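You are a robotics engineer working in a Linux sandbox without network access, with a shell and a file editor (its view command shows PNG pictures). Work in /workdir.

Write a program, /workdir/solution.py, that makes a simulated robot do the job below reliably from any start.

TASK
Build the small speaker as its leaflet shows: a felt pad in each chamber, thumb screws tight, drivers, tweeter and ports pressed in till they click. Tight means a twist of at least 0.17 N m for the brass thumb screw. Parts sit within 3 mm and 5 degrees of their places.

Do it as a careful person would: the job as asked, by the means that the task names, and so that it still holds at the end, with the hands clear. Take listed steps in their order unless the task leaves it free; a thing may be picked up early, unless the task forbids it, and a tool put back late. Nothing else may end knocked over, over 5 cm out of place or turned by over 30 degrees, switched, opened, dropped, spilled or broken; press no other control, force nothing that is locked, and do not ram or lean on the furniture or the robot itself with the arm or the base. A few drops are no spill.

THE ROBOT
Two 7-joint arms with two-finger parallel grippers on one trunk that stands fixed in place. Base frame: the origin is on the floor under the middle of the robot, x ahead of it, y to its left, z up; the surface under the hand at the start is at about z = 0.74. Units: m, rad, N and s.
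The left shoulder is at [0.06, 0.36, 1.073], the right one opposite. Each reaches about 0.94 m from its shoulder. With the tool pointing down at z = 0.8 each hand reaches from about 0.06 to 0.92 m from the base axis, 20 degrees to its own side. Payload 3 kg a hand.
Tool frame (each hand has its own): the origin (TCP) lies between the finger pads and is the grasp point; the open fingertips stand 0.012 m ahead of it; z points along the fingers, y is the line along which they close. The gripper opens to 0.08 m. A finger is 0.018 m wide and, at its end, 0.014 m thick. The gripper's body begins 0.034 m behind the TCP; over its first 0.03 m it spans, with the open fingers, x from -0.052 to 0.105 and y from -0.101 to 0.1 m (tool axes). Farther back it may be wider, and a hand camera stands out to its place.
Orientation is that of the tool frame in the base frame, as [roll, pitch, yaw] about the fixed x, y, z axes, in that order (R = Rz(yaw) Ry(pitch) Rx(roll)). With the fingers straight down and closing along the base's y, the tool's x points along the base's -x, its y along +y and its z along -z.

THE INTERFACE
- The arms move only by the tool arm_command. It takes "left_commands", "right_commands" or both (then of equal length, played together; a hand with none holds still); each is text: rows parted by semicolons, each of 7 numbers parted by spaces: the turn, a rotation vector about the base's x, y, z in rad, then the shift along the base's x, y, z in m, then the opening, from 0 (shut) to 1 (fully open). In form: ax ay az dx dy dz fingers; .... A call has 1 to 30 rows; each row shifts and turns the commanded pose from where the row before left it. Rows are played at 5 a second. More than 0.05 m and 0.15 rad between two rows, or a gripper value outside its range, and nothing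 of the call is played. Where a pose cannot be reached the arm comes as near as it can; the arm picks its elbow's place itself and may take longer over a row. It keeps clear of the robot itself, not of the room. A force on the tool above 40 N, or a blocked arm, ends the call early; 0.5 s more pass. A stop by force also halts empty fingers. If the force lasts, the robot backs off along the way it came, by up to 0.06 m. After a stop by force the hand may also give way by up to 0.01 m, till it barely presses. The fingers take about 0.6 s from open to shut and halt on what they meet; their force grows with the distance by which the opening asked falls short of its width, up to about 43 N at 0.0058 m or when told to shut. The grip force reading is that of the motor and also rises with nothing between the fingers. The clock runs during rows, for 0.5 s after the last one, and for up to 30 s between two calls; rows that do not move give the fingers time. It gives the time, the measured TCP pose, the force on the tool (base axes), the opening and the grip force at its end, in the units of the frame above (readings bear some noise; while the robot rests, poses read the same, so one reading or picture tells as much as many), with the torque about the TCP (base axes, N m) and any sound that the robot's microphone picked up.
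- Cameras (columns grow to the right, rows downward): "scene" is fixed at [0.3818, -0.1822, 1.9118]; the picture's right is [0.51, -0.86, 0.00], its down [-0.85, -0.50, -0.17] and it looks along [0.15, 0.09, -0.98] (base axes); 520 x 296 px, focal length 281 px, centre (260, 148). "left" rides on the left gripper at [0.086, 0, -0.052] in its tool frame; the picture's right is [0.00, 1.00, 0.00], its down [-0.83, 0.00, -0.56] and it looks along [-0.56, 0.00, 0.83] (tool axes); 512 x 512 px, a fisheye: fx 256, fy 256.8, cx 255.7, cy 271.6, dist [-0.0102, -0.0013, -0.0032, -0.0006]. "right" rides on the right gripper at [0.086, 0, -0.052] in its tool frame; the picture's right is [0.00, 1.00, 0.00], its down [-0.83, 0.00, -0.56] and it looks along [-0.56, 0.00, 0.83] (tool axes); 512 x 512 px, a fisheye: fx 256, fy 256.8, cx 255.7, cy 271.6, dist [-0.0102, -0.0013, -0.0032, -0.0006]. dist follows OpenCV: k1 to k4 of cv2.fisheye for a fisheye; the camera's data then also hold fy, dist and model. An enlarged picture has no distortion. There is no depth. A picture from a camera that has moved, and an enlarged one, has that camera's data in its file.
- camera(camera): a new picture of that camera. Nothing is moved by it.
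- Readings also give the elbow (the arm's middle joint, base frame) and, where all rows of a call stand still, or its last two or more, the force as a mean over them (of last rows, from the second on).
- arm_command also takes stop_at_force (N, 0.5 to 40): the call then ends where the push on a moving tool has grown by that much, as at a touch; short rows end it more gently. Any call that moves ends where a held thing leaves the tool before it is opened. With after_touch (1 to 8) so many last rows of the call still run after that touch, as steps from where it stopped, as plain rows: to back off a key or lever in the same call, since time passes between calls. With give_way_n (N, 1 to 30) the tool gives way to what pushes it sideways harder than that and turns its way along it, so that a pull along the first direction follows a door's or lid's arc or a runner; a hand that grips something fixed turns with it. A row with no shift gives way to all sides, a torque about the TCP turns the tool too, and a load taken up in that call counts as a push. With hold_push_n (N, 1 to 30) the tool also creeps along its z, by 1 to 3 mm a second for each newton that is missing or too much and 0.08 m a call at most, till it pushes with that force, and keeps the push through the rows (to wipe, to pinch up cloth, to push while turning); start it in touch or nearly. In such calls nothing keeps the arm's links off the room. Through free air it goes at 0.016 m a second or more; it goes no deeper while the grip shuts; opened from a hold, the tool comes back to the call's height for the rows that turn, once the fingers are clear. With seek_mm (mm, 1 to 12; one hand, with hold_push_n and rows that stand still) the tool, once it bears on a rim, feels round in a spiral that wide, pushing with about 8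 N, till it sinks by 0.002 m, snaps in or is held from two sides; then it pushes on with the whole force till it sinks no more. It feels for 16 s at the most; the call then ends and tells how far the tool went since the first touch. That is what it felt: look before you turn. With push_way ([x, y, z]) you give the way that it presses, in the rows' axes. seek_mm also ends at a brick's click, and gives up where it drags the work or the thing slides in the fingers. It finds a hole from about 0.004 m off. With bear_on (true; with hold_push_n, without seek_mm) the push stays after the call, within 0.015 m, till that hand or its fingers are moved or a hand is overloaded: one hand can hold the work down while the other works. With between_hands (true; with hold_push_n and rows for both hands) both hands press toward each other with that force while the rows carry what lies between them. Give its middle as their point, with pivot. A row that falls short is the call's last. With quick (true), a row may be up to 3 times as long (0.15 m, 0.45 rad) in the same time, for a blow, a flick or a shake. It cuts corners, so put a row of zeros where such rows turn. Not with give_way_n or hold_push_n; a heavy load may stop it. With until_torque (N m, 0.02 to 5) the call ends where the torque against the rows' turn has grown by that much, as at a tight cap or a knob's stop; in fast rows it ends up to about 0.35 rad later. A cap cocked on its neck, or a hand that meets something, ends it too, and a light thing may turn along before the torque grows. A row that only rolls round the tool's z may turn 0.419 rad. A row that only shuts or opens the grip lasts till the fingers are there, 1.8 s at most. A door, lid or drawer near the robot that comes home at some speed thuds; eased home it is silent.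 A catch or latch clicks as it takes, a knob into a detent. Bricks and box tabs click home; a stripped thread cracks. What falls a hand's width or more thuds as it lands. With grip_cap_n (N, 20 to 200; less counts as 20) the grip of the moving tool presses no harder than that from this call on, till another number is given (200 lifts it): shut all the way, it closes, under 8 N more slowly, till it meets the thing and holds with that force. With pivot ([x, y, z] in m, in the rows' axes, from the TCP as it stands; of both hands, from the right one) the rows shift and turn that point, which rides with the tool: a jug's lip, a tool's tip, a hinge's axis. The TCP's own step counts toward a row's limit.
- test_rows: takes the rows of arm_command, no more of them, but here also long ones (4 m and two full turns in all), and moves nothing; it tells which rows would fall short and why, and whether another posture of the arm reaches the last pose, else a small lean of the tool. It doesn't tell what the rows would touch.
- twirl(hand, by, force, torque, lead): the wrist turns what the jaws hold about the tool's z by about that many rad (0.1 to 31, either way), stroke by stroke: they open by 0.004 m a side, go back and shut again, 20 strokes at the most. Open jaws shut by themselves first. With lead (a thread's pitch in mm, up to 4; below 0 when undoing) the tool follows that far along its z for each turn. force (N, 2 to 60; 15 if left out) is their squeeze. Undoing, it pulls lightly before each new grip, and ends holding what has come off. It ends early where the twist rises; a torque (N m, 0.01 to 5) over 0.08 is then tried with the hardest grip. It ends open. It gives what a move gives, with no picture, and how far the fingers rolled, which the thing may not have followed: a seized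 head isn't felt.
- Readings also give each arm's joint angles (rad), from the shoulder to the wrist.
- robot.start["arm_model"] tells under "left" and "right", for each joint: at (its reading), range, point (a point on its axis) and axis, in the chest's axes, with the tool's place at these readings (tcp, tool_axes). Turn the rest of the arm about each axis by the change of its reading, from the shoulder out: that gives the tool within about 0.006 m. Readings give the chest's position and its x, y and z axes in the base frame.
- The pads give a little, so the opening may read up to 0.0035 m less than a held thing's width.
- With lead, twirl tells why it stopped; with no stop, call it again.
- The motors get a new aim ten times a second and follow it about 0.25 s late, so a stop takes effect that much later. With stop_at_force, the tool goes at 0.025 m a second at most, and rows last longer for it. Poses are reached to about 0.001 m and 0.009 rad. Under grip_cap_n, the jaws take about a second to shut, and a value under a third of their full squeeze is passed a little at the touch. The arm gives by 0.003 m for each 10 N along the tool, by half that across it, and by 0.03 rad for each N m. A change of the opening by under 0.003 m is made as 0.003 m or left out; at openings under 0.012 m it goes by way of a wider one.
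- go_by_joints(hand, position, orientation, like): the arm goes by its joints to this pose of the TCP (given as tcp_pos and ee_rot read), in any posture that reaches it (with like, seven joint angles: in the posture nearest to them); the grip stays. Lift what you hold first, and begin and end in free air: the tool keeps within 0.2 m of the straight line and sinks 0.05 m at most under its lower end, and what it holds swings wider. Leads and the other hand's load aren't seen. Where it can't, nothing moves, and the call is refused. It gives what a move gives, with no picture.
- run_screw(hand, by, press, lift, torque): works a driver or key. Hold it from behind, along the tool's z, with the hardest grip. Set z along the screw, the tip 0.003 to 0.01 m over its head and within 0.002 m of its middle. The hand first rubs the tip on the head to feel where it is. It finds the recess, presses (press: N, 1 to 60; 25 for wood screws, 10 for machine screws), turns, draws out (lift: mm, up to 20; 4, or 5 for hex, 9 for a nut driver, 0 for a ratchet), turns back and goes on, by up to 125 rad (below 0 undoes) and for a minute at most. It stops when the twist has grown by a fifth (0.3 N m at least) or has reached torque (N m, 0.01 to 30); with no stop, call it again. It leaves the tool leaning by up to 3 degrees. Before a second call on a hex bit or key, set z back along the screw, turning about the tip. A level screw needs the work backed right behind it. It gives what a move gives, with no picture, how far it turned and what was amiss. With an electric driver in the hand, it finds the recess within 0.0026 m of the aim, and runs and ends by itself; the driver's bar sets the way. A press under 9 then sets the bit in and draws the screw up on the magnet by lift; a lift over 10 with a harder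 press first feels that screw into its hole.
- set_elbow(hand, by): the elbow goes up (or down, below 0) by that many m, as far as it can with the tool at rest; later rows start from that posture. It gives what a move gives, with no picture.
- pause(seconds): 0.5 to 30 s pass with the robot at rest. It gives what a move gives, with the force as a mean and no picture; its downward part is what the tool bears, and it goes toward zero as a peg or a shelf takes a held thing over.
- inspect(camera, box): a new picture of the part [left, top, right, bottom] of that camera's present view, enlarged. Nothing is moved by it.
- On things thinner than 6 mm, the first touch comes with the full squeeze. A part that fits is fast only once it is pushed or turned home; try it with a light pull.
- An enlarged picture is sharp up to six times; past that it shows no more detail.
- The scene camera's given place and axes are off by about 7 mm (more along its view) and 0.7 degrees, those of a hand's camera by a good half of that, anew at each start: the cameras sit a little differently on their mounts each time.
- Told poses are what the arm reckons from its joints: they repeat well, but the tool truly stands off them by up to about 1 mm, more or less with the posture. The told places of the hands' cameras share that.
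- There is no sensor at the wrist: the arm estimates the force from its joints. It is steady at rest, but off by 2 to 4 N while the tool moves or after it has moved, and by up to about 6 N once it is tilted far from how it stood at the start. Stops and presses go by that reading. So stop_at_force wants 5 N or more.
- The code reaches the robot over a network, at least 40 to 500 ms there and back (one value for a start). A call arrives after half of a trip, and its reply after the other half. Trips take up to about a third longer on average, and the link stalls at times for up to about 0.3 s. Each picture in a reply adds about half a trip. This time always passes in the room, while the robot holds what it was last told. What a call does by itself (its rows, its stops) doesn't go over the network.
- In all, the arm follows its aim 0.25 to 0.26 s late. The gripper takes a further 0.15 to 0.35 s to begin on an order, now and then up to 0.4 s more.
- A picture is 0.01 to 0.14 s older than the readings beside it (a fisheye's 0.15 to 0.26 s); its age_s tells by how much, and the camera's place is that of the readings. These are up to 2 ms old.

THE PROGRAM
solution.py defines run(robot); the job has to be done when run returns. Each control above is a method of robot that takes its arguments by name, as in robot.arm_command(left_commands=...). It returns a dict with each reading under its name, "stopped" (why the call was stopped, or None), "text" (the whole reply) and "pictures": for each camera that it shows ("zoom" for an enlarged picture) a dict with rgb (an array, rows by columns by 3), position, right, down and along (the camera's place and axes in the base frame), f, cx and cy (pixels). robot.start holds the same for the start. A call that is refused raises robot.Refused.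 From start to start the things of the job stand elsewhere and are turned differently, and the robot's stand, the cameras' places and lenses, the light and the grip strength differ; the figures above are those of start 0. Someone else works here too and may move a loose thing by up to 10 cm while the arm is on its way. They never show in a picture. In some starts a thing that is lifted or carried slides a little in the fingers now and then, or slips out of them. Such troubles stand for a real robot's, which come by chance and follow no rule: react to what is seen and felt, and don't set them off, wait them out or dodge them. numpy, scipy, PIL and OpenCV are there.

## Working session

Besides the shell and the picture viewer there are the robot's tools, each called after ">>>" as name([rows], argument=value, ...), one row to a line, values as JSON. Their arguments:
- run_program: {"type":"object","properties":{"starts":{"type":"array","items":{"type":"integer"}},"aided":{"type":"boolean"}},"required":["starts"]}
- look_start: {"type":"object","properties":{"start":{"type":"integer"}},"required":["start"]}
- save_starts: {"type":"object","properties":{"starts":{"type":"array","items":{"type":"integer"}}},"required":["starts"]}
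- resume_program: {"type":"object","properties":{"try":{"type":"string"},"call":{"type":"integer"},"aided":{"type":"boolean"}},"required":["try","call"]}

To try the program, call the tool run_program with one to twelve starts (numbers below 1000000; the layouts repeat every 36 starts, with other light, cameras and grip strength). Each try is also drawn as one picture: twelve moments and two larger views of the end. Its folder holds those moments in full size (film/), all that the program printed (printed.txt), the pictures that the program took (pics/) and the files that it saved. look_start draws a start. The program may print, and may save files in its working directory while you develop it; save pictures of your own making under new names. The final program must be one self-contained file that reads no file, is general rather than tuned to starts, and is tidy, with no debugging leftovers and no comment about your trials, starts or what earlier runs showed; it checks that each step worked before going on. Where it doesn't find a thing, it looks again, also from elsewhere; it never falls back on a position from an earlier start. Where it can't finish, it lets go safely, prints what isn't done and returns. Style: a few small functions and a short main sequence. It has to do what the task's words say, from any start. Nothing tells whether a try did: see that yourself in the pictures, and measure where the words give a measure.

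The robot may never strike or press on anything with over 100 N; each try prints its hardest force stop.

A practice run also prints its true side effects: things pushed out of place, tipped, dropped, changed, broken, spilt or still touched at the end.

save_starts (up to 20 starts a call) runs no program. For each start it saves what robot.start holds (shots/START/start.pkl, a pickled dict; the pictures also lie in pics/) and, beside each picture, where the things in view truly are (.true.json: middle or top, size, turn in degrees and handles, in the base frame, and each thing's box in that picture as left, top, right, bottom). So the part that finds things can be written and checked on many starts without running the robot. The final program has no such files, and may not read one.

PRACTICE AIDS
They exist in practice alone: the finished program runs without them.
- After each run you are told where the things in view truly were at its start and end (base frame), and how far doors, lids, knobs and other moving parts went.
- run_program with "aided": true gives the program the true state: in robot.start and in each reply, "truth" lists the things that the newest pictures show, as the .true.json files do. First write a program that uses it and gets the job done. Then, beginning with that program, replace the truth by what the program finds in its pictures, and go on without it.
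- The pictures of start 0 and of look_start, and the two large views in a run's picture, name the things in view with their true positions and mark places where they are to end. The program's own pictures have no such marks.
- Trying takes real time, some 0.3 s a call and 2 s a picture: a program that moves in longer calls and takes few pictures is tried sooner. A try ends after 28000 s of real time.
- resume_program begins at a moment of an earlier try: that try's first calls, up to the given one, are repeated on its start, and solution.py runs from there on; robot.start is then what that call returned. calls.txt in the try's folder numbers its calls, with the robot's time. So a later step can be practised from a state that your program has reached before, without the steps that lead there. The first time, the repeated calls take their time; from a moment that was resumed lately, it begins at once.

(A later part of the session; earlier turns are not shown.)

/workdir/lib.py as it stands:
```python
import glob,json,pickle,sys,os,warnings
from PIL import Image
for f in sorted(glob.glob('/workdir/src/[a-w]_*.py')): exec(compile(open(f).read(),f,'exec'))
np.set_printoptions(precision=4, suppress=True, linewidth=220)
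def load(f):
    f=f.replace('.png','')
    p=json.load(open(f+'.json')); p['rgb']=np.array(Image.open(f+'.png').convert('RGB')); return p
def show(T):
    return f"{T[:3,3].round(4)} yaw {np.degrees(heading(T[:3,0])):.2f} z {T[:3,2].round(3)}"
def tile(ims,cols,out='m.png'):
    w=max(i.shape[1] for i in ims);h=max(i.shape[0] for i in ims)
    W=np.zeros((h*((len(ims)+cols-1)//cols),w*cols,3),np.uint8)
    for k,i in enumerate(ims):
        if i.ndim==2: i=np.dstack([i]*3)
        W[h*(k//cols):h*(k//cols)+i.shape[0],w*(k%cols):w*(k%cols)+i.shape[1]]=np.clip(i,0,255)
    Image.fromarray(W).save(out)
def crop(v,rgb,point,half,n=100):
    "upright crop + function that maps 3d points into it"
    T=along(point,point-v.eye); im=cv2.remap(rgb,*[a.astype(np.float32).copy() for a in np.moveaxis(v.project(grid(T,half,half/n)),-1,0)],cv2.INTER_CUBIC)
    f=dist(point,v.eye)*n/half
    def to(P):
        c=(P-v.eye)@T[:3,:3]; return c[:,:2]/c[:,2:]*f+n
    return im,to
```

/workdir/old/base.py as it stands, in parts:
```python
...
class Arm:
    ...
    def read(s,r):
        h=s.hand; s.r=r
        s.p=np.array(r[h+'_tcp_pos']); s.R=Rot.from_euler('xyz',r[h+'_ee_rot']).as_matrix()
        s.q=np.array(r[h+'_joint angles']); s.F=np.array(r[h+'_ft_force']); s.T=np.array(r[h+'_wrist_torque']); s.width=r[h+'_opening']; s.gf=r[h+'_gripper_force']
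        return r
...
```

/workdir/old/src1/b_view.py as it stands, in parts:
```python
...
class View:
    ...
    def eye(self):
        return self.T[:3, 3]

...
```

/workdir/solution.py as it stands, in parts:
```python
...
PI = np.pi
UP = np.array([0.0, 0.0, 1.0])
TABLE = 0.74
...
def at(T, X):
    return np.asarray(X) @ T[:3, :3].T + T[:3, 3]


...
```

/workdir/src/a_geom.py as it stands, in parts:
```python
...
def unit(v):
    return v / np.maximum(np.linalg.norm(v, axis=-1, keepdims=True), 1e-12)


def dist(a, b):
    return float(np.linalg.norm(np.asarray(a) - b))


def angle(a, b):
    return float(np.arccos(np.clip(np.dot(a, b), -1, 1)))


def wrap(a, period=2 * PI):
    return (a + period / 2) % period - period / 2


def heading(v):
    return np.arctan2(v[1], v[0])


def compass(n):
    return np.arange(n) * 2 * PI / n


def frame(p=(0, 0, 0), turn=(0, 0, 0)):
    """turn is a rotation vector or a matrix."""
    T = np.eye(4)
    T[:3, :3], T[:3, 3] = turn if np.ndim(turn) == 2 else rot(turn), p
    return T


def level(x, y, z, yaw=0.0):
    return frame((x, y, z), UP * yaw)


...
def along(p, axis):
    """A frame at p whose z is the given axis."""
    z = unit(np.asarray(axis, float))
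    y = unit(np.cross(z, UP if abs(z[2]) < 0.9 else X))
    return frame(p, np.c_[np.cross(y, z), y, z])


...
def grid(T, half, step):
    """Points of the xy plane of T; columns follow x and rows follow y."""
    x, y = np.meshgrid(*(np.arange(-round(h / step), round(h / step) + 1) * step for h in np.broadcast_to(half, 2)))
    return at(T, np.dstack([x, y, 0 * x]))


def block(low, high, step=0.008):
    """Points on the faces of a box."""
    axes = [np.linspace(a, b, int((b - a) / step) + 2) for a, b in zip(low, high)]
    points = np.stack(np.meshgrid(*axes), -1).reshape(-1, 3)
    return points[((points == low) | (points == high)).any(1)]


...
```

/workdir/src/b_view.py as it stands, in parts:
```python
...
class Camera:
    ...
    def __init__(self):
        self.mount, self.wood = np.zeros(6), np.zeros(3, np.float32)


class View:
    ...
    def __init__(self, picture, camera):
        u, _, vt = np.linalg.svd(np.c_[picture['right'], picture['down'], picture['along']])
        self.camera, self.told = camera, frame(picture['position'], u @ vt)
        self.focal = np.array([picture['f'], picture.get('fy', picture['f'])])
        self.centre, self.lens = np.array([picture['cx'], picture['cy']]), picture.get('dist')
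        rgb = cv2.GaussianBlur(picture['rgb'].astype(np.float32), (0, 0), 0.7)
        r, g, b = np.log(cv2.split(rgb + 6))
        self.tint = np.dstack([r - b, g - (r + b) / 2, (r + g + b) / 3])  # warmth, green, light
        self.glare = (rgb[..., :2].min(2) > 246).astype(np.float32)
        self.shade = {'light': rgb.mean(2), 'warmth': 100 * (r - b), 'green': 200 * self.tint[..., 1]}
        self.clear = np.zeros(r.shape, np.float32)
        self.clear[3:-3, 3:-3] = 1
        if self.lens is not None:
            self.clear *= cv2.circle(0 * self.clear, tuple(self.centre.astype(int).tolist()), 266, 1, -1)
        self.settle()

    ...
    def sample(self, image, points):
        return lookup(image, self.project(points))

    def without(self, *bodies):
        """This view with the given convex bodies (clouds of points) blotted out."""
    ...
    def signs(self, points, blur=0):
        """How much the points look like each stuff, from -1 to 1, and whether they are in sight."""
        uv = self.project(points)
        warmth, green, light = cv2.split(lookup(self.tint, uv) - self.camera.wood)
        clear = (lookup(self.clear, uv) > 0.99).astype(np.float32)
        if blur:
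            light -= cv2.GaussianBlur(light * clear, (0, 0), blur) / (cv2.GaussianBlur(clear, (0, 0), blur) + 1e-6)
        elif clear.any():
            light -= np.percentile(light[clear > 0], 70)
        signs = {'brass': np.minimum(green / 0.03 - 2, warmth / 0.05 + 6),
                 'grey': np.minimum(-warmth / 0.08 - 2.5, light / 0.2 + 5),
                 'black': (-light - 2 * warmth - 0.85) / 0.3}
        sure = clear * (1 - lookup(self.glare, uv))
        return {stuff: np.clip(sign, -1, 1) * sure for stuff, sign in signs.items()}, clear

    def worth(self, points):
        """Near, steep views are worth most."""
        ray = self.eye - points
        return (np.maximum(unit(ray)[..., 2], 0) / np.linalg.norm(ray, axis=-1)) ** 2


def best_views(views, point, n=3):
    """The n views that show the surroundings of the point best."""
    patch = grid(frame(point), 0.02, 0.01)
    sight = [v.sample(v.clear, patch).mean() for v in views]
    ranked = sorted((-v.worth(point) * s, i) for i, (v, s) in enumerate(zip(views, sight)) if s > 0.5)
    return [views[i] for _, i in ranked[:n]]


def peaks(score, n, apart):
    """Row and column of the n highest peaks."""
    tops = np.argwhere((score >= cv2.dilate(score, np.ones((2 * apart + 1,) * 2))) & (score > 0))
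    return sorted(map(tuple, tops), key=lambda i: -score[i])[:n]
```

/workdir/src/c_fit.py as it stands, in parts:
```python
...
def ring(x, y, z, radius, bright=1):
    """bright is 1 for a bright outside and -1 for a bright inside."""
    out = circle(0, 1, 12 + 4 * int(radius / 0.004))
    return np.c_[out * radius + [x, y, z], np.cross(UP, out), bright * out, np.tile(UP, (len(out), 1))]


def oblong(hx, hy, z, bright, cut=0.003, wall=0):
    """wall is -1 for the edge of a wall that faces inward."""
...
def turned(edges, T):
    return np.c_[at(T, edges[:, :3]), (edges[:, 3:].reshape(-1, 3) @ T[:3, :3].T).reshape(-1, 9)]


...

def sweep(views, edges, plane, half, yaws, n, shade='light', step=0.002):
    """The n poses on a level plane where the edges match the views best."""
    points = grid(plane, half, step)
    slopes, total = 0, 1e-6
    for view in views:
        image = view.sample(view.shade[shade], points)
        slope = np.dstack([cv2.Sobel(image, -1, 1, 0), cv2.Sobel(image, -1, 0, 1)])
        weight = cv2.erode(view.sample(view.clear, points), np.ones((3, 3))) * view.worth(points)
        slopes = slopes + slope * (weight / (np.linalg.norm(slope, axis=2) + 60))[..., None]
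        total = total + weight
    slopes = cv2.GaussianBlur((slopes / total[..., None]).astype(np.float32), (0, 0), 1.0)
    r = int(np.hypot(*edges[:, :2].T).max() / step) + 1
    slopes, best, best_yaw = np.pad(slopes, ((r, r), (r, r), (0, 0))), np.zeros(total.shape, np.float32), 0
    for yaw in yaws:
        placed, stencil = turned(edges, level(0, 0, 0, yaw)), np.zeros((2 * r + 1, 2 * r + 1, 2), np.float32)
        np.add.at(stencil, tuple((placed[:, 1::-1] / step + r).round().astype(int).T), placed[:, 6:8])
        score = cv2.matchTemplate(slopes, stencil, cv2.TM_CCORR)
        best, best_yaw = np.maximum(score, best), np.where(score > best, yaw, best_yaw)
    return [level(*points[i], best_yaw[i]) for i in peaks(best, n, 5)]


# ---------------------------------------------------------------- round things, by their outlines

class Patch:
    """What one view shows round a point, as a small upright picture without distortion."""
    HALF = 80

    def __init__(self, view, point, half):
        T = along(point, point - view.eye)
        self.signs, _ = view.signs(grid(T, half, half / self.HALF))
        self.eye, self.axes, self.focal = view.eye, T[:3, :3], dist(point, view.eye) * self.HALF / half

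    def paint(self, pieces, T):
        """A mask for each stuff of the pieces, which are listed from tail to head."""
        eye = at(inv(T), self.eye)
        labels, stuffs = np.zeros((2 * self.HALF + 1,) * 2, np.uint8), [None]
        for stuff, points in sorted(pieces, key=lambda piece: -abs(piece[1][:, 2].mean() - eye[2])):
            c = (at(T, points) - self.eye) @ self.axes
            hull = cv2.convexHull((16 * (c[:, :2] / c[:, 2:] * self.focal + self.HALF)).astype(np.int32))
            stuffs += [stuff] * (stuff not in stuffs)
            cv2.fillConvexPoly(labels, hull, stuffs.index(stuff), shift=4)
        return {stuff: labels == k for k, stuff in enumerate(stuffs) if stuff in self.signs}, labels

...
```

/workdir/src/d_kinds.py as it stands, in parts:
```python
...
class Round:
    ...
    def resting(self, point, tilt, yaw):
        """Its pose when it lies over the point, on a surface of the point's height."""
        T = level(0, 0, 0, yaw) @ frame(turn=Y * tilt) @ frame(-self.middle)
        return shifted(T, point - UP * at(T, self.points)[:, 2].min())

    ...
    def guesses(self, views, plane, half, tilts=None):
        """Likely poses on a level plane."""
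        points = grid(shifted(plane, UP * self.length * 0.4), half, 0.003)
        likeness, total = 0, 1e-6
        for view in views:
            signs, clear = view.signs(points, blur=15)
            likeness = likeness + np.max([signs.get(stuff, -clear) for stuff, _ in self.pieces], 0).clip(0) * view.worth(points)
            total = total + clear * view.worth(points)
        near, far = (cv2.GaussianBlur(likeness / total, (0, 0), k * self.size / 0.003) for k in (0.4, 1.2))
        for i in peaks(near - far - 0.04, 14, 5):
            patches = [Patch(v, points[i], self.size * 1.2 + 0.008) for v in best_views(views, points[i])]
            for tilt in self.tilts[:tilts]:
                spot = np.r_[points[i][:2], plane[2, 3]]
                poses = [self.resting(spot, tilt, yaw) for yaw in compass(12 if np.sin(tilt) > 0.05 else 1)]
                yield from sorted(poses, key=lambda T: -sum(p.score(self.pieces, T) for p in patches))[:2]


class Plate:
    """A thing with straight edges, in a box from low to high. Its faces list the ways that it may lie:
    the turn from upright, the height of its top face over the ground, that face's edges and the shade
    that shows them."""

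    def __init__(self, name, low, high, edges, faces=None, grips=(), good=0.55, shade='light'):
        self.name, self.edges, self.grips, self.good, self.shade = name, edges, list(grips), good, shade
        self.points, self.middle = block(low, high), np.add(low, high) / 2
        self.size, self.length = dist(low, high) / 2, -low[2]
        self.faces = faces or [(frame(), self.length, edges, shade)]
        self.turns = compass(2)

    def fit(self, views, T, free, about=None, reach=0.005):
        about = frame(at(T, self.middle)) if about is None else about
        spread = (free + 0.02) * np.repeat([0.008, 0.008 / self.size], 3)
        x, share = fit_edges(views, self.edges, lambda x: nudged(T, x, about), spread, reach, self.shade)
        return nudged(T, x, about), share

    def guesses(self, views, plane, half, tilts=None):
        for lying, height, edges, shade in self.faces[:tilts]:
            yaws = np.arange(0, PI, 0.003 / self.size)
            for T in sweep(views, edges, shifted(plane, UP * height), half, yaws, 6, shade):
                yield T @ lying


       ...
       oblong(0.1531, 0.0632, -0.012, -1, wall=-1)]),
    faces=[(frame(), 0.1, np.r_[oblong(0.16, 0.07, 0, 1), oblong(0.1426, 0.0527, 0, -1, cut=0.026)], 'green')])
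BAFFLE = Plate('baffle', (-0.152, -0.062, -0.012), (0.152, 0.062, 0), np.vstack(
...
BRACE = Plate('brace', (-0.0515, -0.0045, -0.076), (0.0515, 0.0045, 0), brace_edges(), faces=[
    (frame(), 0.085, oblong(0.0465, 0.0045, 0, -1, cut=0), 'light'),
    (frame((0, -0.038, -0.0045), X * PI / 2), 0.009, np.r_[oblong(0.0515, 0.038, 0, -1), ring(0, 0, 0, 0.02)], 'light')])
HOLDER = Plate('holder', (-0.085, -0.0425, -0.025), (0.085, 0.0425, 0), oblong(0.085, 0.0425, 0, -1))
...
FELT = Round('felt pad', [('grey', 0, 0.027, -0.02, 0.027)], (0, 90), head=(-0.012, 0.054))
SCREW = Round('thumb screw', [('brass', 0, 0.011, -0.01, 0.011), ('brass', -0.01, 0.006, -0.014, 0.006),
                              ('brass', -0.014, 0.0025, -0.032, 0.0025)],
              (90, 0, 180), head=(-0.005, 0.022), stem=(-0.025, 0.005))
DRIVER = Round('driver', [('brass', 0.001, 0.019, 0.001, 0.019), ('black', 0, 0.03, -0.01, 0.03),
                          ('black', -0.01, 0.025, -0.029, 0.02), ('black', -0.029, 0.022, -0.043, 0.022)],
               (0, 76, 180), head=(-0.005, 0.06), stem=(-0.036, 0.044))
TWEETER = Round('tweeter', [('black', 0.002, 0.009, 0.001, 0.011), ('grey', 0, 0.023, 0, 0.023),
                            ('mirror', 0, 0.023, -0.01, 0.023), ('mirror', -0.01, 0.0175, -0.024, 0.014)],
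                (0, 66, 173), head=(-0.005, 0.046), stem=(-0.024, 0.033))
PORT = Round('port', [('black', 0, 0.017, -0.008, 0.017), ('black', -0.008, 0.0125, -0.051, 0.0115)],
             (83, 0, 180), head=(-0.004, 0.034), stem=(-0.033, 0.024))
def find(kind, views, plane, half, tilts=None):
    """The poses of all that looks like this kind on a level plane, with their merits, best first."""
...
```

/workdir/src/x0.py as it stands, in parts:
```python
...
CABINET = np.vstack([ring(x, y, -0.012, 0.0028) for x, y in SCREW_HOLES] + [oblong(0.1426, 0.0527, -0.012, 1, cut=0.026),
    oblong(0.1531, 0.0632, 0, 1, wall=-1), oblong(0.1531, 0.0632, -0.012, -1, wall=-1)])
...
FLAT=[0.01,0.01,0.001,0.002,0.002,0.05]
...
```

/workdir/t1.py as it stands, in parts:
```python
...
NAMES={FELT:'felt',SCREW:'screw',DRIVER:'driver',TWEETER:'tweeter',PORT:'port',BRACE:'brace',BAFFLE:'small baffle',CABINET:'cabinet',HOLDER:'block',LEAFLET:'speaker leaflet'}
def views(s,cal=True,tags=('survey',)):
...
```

```bash
cd /workdir && cat > t10.py <<'EOF'
from t1 import *
def match(evidence, points, marks, yaws, n, step):
    r = int(np.hypot(*marks[:, :2].T).max() / step) + 1
    evidence, best, best_yaw = np.pad(evidence.astype(np.float32), ((r, r), (r, r))), np.zeros(points.shape[:2], np.float32), 0
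    for yaw in yaws:
        placed, stencil = at(level(0, 0, 0, yaw),marks), np.zeros((2 * r + 1, 2 * r + 1), np.float32)
        np.add.at(stencil, tuple((placed[:, 1::-1] / step + r).round().astype(int).T), 1/len(marks))
        score = cv2.matchTemplate(evidence, stencil, cv2.TM_CCORR)
        best, best_yaw = np.maximum(score, best), np.where(score > best, yaw, best_yaw)
    return [(best[i],level(*points[i], best_yaw[i])) for i in peaks(best, n, 5)]
ims=[]
for s in (0,1,2,7,9):
    for cal in (False,True):
      V,truth=views(s,cal)
      kind=CABINET
      t=[t for t in truth if NAMES[kind] in t['name']][0]
      t0=time.time(); out=[]
      P=grid(level(0.6,0.05,RIM-0.004),[0.4,0.4],0.002)
      E=0;W=1e-6
      for v in V:
          w,g,l=cv2.split(v.sample(v.tint,P)-v.camera.wood)
          red=np.clip(np.minimum(-g/0.02-1.5,w/0.05+5),-1,1); wt=v.sample(v.clear,P)*v.worth(P)**0.5
          E=E+red*wt; W=W+wt
      E=E/W; ims.append(128+127*E)
      marks=np.r_[oblong(0.157,0.067,0,1),oblong(0.146,0.056,0,1)][:,:3]
      for sc,T in match(E+1,P,marks,np.arange(0,PI,0.02),3,0.002):
        T[2,3]=RIM; c=at(T,kind.middle)
        T2,m=kind.fit(best_views(V,T[:3,3]),T,FLAT); c2=at(T2,kind.middle)
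        out.append(f"{sc:.2f} {m:.2f} d{np.round((c-t['centre'])*1000).astype(int)[:2]} {np.degrees(wrap(heading(T[:3,0])-np.radians(t['yaw']),PI)):.1f} {np.round((c2-t['centre'])*1000).astype(int)[:2]}")
      print(s,cal,kind.name,f'{time.time()-t0:.1f}s',' | '.join(out))
tile(ims[::2],3)
EOF
python3 t10.py
```

```text
0 False cabinet 1.2s 1.54 0.58 d[-3 -6] -0.9 [-2 -3] | 0.91 0.21 d[-59  -4] 0.2 [-62  -2] | 0.81 0.15 d[-61 -50] 0.2 [-64 -52]
0 True cabinet 1.3s 1.67 0.85 d[-1  0] -0.9 [ 1 -1] | 0.79 0.25 d[121  -4] 0.2 [123  -5] | 0.77 0.52 d[-93 -84] 88.5 [-92 -88]
1 False cabinet 1.2s 1.65 0.84 d[-1 -8] -0.8 [2 0] | 1.16 0.57 d[31  6] 1.5 [34 10] | 0.90 0.13 d[-155  -24] -18.1 [-154  -26]
1 True cabinet 1.2s 1.79 0.97 d[-1 -4] 0.3 [ 0 -2] | 1.29 0.63 d[39 10] 0.3 [39 10] | 0.92 0.13 d[-175  -22] -19.2 [-176  -22]
2 False cabinet 1.2s 1.42 0.70 d[ 3 -1] 0.6 [3 3] | 1.15 0.42 d[-41  13] 0.6 [-42  12] | 1.09 0.54 d[ 45 -15] 0.6 [ 47 -12]
2 True cabinet 1.2s 1.47 0.90 d[ 1 -1] 0.6 [-2  0] | 1.18 0.63 d[-45  13] 0.6 [-43  14] | 0.87 0.23 d[489  -3] -72.8 [490  -4]
7 False cabinet 1.2s 1.43 0.60 d[ 4 -4] -0.3 [-1 -3] | 1.16 0.39 d[-38  -8] -0.3 [-41  -8] | 1.15 0.39 d[-54 -10] -0.3 [-53  -9]
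7 True cabinet 1.3s 1.61 0.93 d[6 0] -0.3 [1 1] | 1.30 0.63 d[-38  -4] -0.3 [-40  -3] | 1.18 0.56 d[48  4] -0.3 [51  6]
9 False cabinet 1.2s 1.62 0.59 d[-3 -3] 0.5 [-3 -5] | 0.80 0.16 d[-159   79] 12.0 [-161   82] | 0.78 0.10 d[-157   23] 38.4 [-158   22]
9 True cabinet 1.3s 1.71 0.87 d[-3  1] 0.5 [-1  0] | 0.80 0.39 d[  17 -121] 87.7 [  21 -124] | 0.80 0.27 d[-183  119] 4.0 [-180  121]
```

View /workdir/m.png

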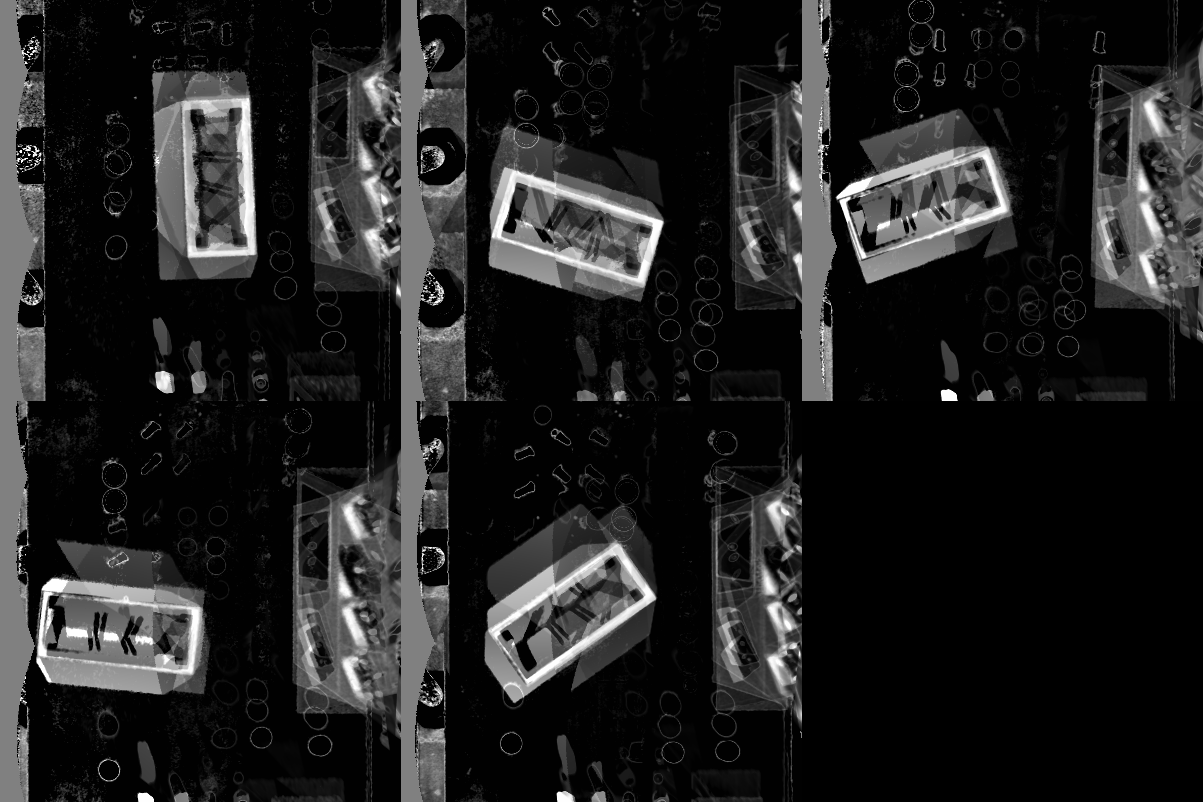

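```bash
cd /workdir && python3 - <<'EOF'
s=open('src/b_view.py').read()
s=s.replace(""", 'green': 200 * self.tint[..., 1]}""","}")
s=s.replace("""                 'black': (-light""","""                 'red': np.minimum(-green / 0.02 - 1.5, warmth / 0.05 + 5),
                 'black': (-light""")
s=s.replace("""return (np.maximum(unit(ray)[..., 2], 0) / np.linalg.norm(ray, axis=-1)) ** 2""","""return np.maximum(ray[..., 2], 0) / (ray ** 2).sum(-1)""")
open('src/b_view.py','w').write(s)
s=open('src/c_fit.py').read()
a=s.index('def sweep'); b=s.index('# ---------------------------------------------------------------- round')
s=s[:a]+'''def sweep(views, edges, plane, half, yaws, shade, step=0.002):
    """The poses on a level plane where the edges match the views best. Edges bright from above stand for red."""
    points = grid(plane, half, step)
    evidence, total = np.zeros(points.shape), 1e-6
    for view in views:
        image, (signs, clear) = view.sample(view.shade[shade], points), view.signs(points)
        slope = np.dstack([cv2.Sobel(image, -1, 1, 0), cv2.Sobel(image, -1, 0, 1)])
        weight = (cv2.erode(clear, np.ones((3, 3))) * view.worth(points))[..., None]
        evidence += weight * np.dstack([slope / (np.linalg.norm(slope, axis=2)[..., None] + 60), signs['red'] + 1])
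        total = total + weight
    r = int(np.hypot(*edges[:, :2].T).max() / step) + 1
    evidence = np.pad(cv2.GaussianBlur((evidence / total).astype(np.float32), (0, 0), 1), ((r, r), (r, r), (0, 0)))
    best, best_yaw = np.zeros(points.shape[:2], np.float32), 0
    for yaw in yaws:
        placed, stencil = turned(edges, level(0, 0, 0, yaw)), np.zeros((2 * r + 1, 2 * r + 1, 3), np.float32)
        np.add.at(stencil, tuple((placed[:, 1::-1] / step + r).round().astype(int).T), placed[:, 6:9])
        score = cv2.matchTemplate(evidence, stencil, cv2.TM_CCORR)
        best, best_yaw = np.maximum(score, best), np.where(score > best, yaw, best_yaw)
    return [level(*points[i], best_yaw[i]) for i in peaks(best, 5, 5)]


'''+s[b:]
s=s.replace('''    def __init__(self, view, point, half):
        T = along(point, point - view.eye)
''','''    def __init__(self, view, point, half, ground=0):
        T, self.ground = along(point, point - view.eye), [-9, -9, ground]
''')
s=s.replace("c = (at(T, points) - self.eye) @ self.axes","c = (np.maximum(at(T, points), self.ground) - self.eye) @ self.axes")
s=s.replace('''"""What one view shows round a point, as a small upright picture without distortion."""''','''"""What one view shows round a point, as a small picture without distortion. The ground hides what is below it."""''')
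open('src/c_fit.py','w').write(s)
s=open('src/d_kinds.py').read()
s=s.replace(""", that face's edges and the shade
    that shows them.""",""", and that face's edges.""")
s=s.replace("[(frame(), self.length, edges, shade)]","[(frame(), self.length, edges)]")
s=s.replace("for lying, height, edges, shade in self.faces[:tilts]","for lying, height, edges in self.faces[:tilts]")
s=s.replace("yaws, 6, shade)","yaws, self.shade)")
s=s.replace("""faces=[(frame(), 0.1, np.r_[oblong(0.16, 0.07, 0, 1), oblong(0.1426, 0.0527, 0, -1, cut=0.026)], 'green')])""","""faces=[(frame(), 0.1, np.r_[oblong(0.157, 0.067, 0, 0), oblong(0.146, 0.056, 0, 0)] + np.eye(12)[8])])""")
s=s.replace("oblong(0.0465, 0.0045, 0, -1, cut=0), 'light'),","oblong(0.0465, 0.0045, 0, -1, cut=0)),")
s=s.replace("ring(0, 0, 0, 0.02)], 'light')])","ring(0, 0, 0, 0.02)])])")
open('src/d_kinds.py','w').write(s)
EOF
cat > t10.py <<'EOF'
from t1 import *
def bodies(truth):
    B=[]
    for t in truth:
        if any(k in t['name'] for k in('cabinet','baffle','block','brace')):
            h=np.array(t['size'])/2; B.append(at(level(*t['centre'],np.radians(t['yaw'])),block(-h,h,0.02)))
        if 'leaflet' in t['name']:
            h=np.array(t['size'])/2; P=at(level(*t['centre'],np.radians(t['yaw'])),block(-h,h,0.02)); B.append(P[P[:,2]-TABLE<1.7*(P[:,0]-P[:,0].min())+0.02])
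    return B
if __name__=='__main__':
  for s in (0,1,2,7,9):
      V,truth=views(s,False)
      t=[t for t in truth if 'cabinet' in t['name']][0]
      T=next(CABINET.guesses(V,level(0.6,0.05,TABLE),[0.3,0.3])); print(s,'cab',(at(T,CABINET.middle)-t['centre']).round(3))
      V,truth=views(s,True); B=bodies(truth); V=[v.without(*B) for v in V]
      for kind in (FELT,SCREW,DRIVER,TWEETER,PORT):
        t0=time.time(); F=find(kind,V,level(0.62,-0.05,TABLE),[0.4,0.55],1)
        tt=[t for t in truth if NAMES[kind] in t['name'] and 'block' not in t['name']]
        out=[]
        for m,T in F[:len(tt)+2]:
            c=at(T,kind.middle); t=min(tt,key=lambda t:dist(t['centre'],c))
            out.append(f"{m:.2f} d{np.round((c-t['centre'])*1000).astype(int)[:2]}"+(f" {np.degrees(wrap(heading(-T[:3,2])-np.radians(t['yaw']))):.0f}" if kind in(SCREW,PORT) else ''))
        print(s,kind.name,f'{time.time()-t0:.1f}s',' | '.join(out))
EOF
python3 t10.py
```

```text
0 cab [-0.005  0.004 -0.   ]
0 felt pad 0.5s 0.83 d[-211 -624] | 0.75 d[-215 -553] | 0.74 d[ 1 -1] | 0.72 d[-217 -181] | 0.68 d[-215  -66]
0 thumb screw 0.7s 0.46 d[11 13] -123 | 0.40 d[-14  -7] 117 | 0.34 d[-13  -9] -125 | 0.27 d[ 9 13] -128 | -0.17 d[ 42 -95] 64 | -0.28 d[ -7 112] 44
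0 driver 0.8s 0.70 d[ 1 -1] | 0.62 d[0 0] | 0.36 d[-244  234] | 0.31 d[-238 -193]
0 tweeter 0.6s 0.81 d[ 2 -2] | 0.69 d[-647 -203] | 0.60 d[-650  351]
0 port 0.9s 0.65 d[ 1 -2] 72 | 0.65 d[-353   50] -132 | 0.58 d[-348  497] 89 | 0.58 d[-354  236] 23
1 cab [-0.003 -0.004 -0.   ]
1 felt pad 0.6s 0.73 d[ 0 -1] | 0.71 d[-472 -310] | 0.70 d[ 102 -220] | 0.70 d[ 0 -3] | 0.69 d[102 -46]
1 thumb screw 1.2s 0.41 d[-14   3] -132 | 0.35 d[ 11 -19] -174 | 0.30 d[ 1 14] -125 | 0.17 d[15 -6] 124 | 0.00 d[188  73] -75 | 0.00 d[296  63] -24
1 driver 0.7s 0.57 d[ 0 -1] | 0.56 d[0 0] | 0.36 d[-259  284] | 0.11 d[-268 -142]
1 tweeter 0.7s 0.87 d[ 0 -2] | 0.43 d[-18 742] | 0.42 d[ 84 702]
1 port 0.9s 0.64 d[-323  256] -98 | 0.60 d[-316  493] 170 | 0.56 d[-5 -2] -88 | 0.52 d[-310  513] -20
2 cab [ 0.007 -0.009 -0.   ]
2 felt pad 0.5s 0.78 d[-498 -841] | 0.76 d[-297 -837] | 0.75 d[-270 -838] | 0.75 d[2 0] | 0.72 d[-435 -839]
2 thumb screw 1.0s 0.71 d[1 0] -2 | 0.71 d[1 0] 2 | 0.52 d[0 0] -1 | 0.40 d[-11  -7] 110 | 0.15 d[-85 -26] 100 | 0.00 d[369 115] 162
2 driver 0.8s 0.58 d[ 1 -1] | 0.58 d[ 0 -1] | 0.05 d[ 599 -246] | -0.23 d[ 338 -252]
2 tweeter 0.7s 0.73 d[1 0] | 0.47 d[-228 -323] | 0.46 d[-346 -319]
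2 port 1.0s 0.68 d[-1 -2] 81 | 0.51 d[ 191 -318] -179 | 0.39 d[0 3] 88 | 0.33 d[-181 -319] -14
7 cab [ 0.012 -0.014 -0.   ]
7 felt pad 0.5s 0.77 d[-165 -989] | 0.74 d[  71 -905] | 0.73 d[3 1] | 0.71 d[ -84 -904] | 0.70 d[ 186 -906]
7 thumb screw 0.6s 0.70 d[ 1 -1] -1 | 0.66 d[0 0] -2 | 0.40 d[1 0] -1 | 0.10 d[ 3 -2] 110 | -0.11 d[52 82] 166 | -0.22 d[-190   44] -58
7 driver 0.9s 0.58 d[ 1 -1] | 0.56 d[0 1] | 0.09 d[ 223 -275] | -0.16 d[ -41 -280]
7 tweeter 0.7s 0.73 d[ 2 -1] | 0.49 d[-369 -510] | 0.49 d[ -68 -510]
7 port 1.0s 0.57 d[ 484 -294] 100 | 0.45 d[ 1 -1] 148 | 0.37 d[ 3 -1] -133 | 0.33 d[ 218 -293] 88
9 cab [-0.003  0.001 -0.   ]
9 felt pad 0.5s 0.74 d[-203 -310] | 0.72 d[-1  1] | 0.70 d[-202 -432] | 0.69 d[-203 -784] | 0.67 d[-200 -204]
9 thumb screw 1.1s 0.76 d[-2 -1] 0 | 0.73 d[-2  0] 3 | 0.40 d[-1  1] -0 | 0.19 d[-15   8] 118 | 0.02 d[29 85] -16 | 0.00 d[55 94] -35
9 driver 0.8s 0.59 d[0 2] | 0.55 d[ 0 -1] | 0.37 d[-439  334] | 0.12 d[-448  -97]
9 tweeter 0.7s 0.74 d[0 0] | 0.62 d[-268  419] | 0.52 d[-270  670]
9 port 0.9s 0.63 d[-250  165] 124 | 0.62 d[0 1] -1 | 0.61 d[-239  426] -73 | 0.56 d[-2  0] -86
```

```bash
cd /workdir && python3 - <<'EOF'
s=open('src/d_kinds.py').read()
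a=s.index("            patches = [Patch(v, points[i]"); b=s.index("class Plate")
s=s[:a]+'''            spot = np.r_[points[i][:2], plane[2, 3]]
            for tilt in self.tilts[:tilts]:
                yield from (self.resting(spot, tilt, yaw) for yaw in compass(8 if np.sin(tilt) > 0.2 else 1))


'''+s[b:]
open('src/d_kinds.py','w').write(s)
EOF
cat > t11.py <<'EOF'
from t10 import *
ims=[]
kind=eval(sys.argv[1])
for s in (0,1,2,7,9):
    V,truth=views(s,True); B=bodies(truth); V=[v.without(*B) for v in V]
    for t in [t for t in truth if NAMES[kind] in t['name'] and 'block' not in t['name']][:2]:
        c=np.array(t['centre']); W=best_views(V,c); t0=time.time()
        F=find(kind,W,level(c[0],c[1],TABLE),0.04)
        if not F: print(s,'none'); continue
        m,T=F[0]
        print(s,f"{time.time()-t0:.1f}s {m:.2f} d{np.round((at(T,kind.middle)-c)*1000).astype(int)} {np.degrees(wrap(heading(-T[:3,2])-np.radians(t['yaw']))):.0f} tilt {np.degrees(angle(T[:3,2],UP)):.0f}")
        for v in W[:2]:
            p=Patch(v,at(T,kind.middle),kind.size*1.2+0.008)
            im,to=crop(v,v.rgb,at(T,kind.middle),kind.size*1.2+0.008,80); im=im.copy()
            masks,lab=p.paint(kind.pieces,T)
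            e=cv2.morphologyEx(lab,cv2.MORPH_GRADIENT,np.ones((2,2)))>0; im[e]=(255,0,0)
            ims+=[im,np.dstack([128+127*p.signs[k] for k in('brass','grey','black')])]
tile(ims,8)
EOF
python3 t11.py PORT
```

```text
0 0.4s 0.76 d[ 3 -2  0] 0 tilt 83
0 0.4s 0.65 d[ 1 -2  0] 71 tilt 83
1 0.3s 0.69 d[-1 -1  0] 71 tilt 83
1 0.4s 0.63 d[0 0 0] -49 tilt 83
2 0.4s 0.60 d[ 0 -1  0] -83 tilt 83
2 0.3s 0.67 d[-1 -2  0] 82 tilt 83
7 0.2s 0.53 d[0 1 0] -37 tilt 83
7 0.4s 0.56 d[1 1 0] 49 tilt 83
9 0.3s 0.57 d[-2  1  0] -87 tilt 83
9 0.3s 0.62 d[1 1 0] -1 tilt 83
```

View /workdir/m.png

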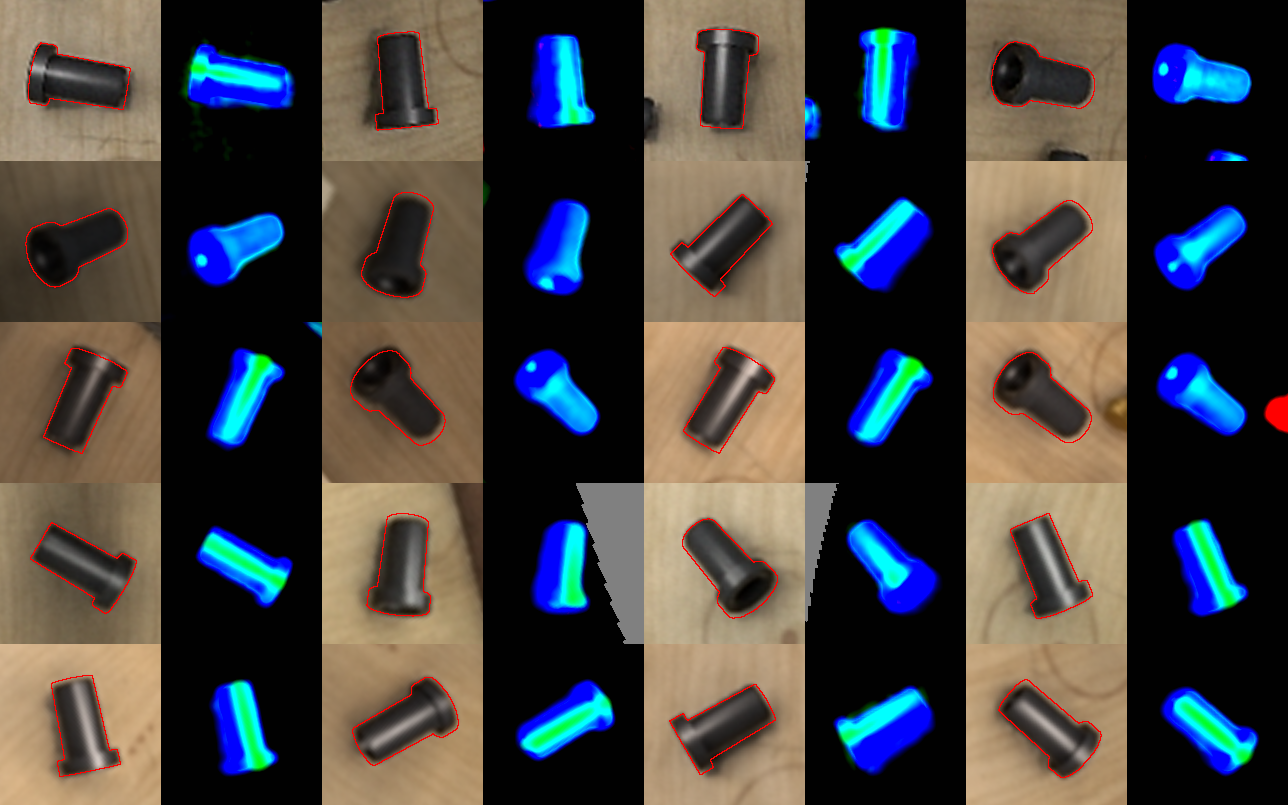

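```bash
cd /workdir && python3 - <<'EOF'
s=open('src/b_view.py').read()
a=s.index("        signs = {'brass'"); b=s.index("        sure =")
s=s[:a]+'''        grey = np.minimum(-warmth / 0.08 - 2.5, light / 0.2 + 5)
        signs = {'grey': grey, 'black': np.maximum(grey, (-light - 2 * warmth - 0.85) / 0.3),
                 'brass': np.minimum(green / 0.03 - 2, warmth / 0.05 + 6),
                 'red': np.minimum(-green / 0.02 - 1.5, warmth / 0.05 + 5)}
'''+s[b:]
open('src/b_view.py','w').write(s)
EOF
python3 t11.py SCREW; cp m.png m1.png; python3 t11.py DRIVER; cp m.png m2.png;  python3 t11.py TWEETER; cp m.png m3.png; python3 t11.py FELT; python3 - <<'EOF'
from PIL import Image
I=[Image.open(f) for f in('m1.png','m2.png','m3.png')]
W=Image.new('RGB',(I[0].width,805+322+322)); W.paste(I[0],(0,0)); W.paste(I[1],(0,805)); W.paste(I[2],(0,805+322)); W.save('m.png')
EOF
```

```text
0 0.3s 0.56 d[0 0 0] 0 tilt 90
0 0.3s 0.67 d[ 1 -1  0] 0 tilt 90
1 0.3s 0.65 d[ 0 -2  0] -1 tilt 90
1 0.2s 0.56 d[-2 -2  0] 1 tilt 90
2 0.3s 0.72 d[0 0 0] -2 tilt 90
2 0.3s 0.52 d[0 0 0] -1 tilt 90
7 0.3s 0.40 d[1 0 0] -1 tilt 90
7 0.4s 0.46 d[ 2 -1 -8] -179 tilt 0
9 0.3s 0.76 d[-2 -1  0] 0 tilt 90
9 0.3s 0.73 d[-2  0  0] 1 tilt 90
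0 0.4s 0.64 d[ 0  0 -1] 72 tilt 0
0 0.4s 0.73 d[ 2 -1 -1] 2 tilt 0
1 0.4s 0.67 d[ 0 -1 -1] 100 tilt 0
1 0.4s 0.67 d[ 0 -1 -1] -147 tilt 0
2 0.4s 0.65 d[ 0  0 -1] -15 tilt 0
2 0.3s 0.63 d[ 1  0 -1] -70 tilt 0
7 0.4s 0.60 d[ 1  1 -1] 51 tilt 0
7 0.4s 0.57 d[ 1 -1 -1] -171 tilt 0
9 0.5s 0.68 d[-1  2 -1] -69 tilt 0
9 0.4s 0.55 d[ 0 -1 -1] -159 tilt 0
0 0.5s 0.85 d[ 2 -2 -1] 163 tilt 0
1 0.5s 0.93 d[-1 -2 -1] -6 tilt 0
2 0.4s 0.88 d[ 1  0 -1] 141 tilt 0
7 0.6s 0.88 d[ 1  0 -1] 170 tilt 0
9 0.5s 0.84 d[-1  0 -1] 131 tilt 0
0 0.2s 0.67 d[-1  0  0] -147 tilt 0
0 0.2s 0.74 d[ 1 -1  0] -115 tilt 0
1 0.2s 0.73 d[ 0 -2  0] -21 tilt 0
1 0.3s 0.67 d[ 1 -2  0] -118 tilt 0
2 0.2s 0.75 d[3 0 0] -121 tilt 0
2 0.2s 0.67 d[ 3 -1  0] -34 tilt 0
7 0.2s 0.65 d[4 0 0] -119 tilt 0
7 0.1s 0.65 d[2 2 0] 88 tilt 0
9 0.2s 0.67 d[-1  1  0] 118 tilt 0
9 0.1s 0.72 d[-1  1  0] 145 tilt 0
```

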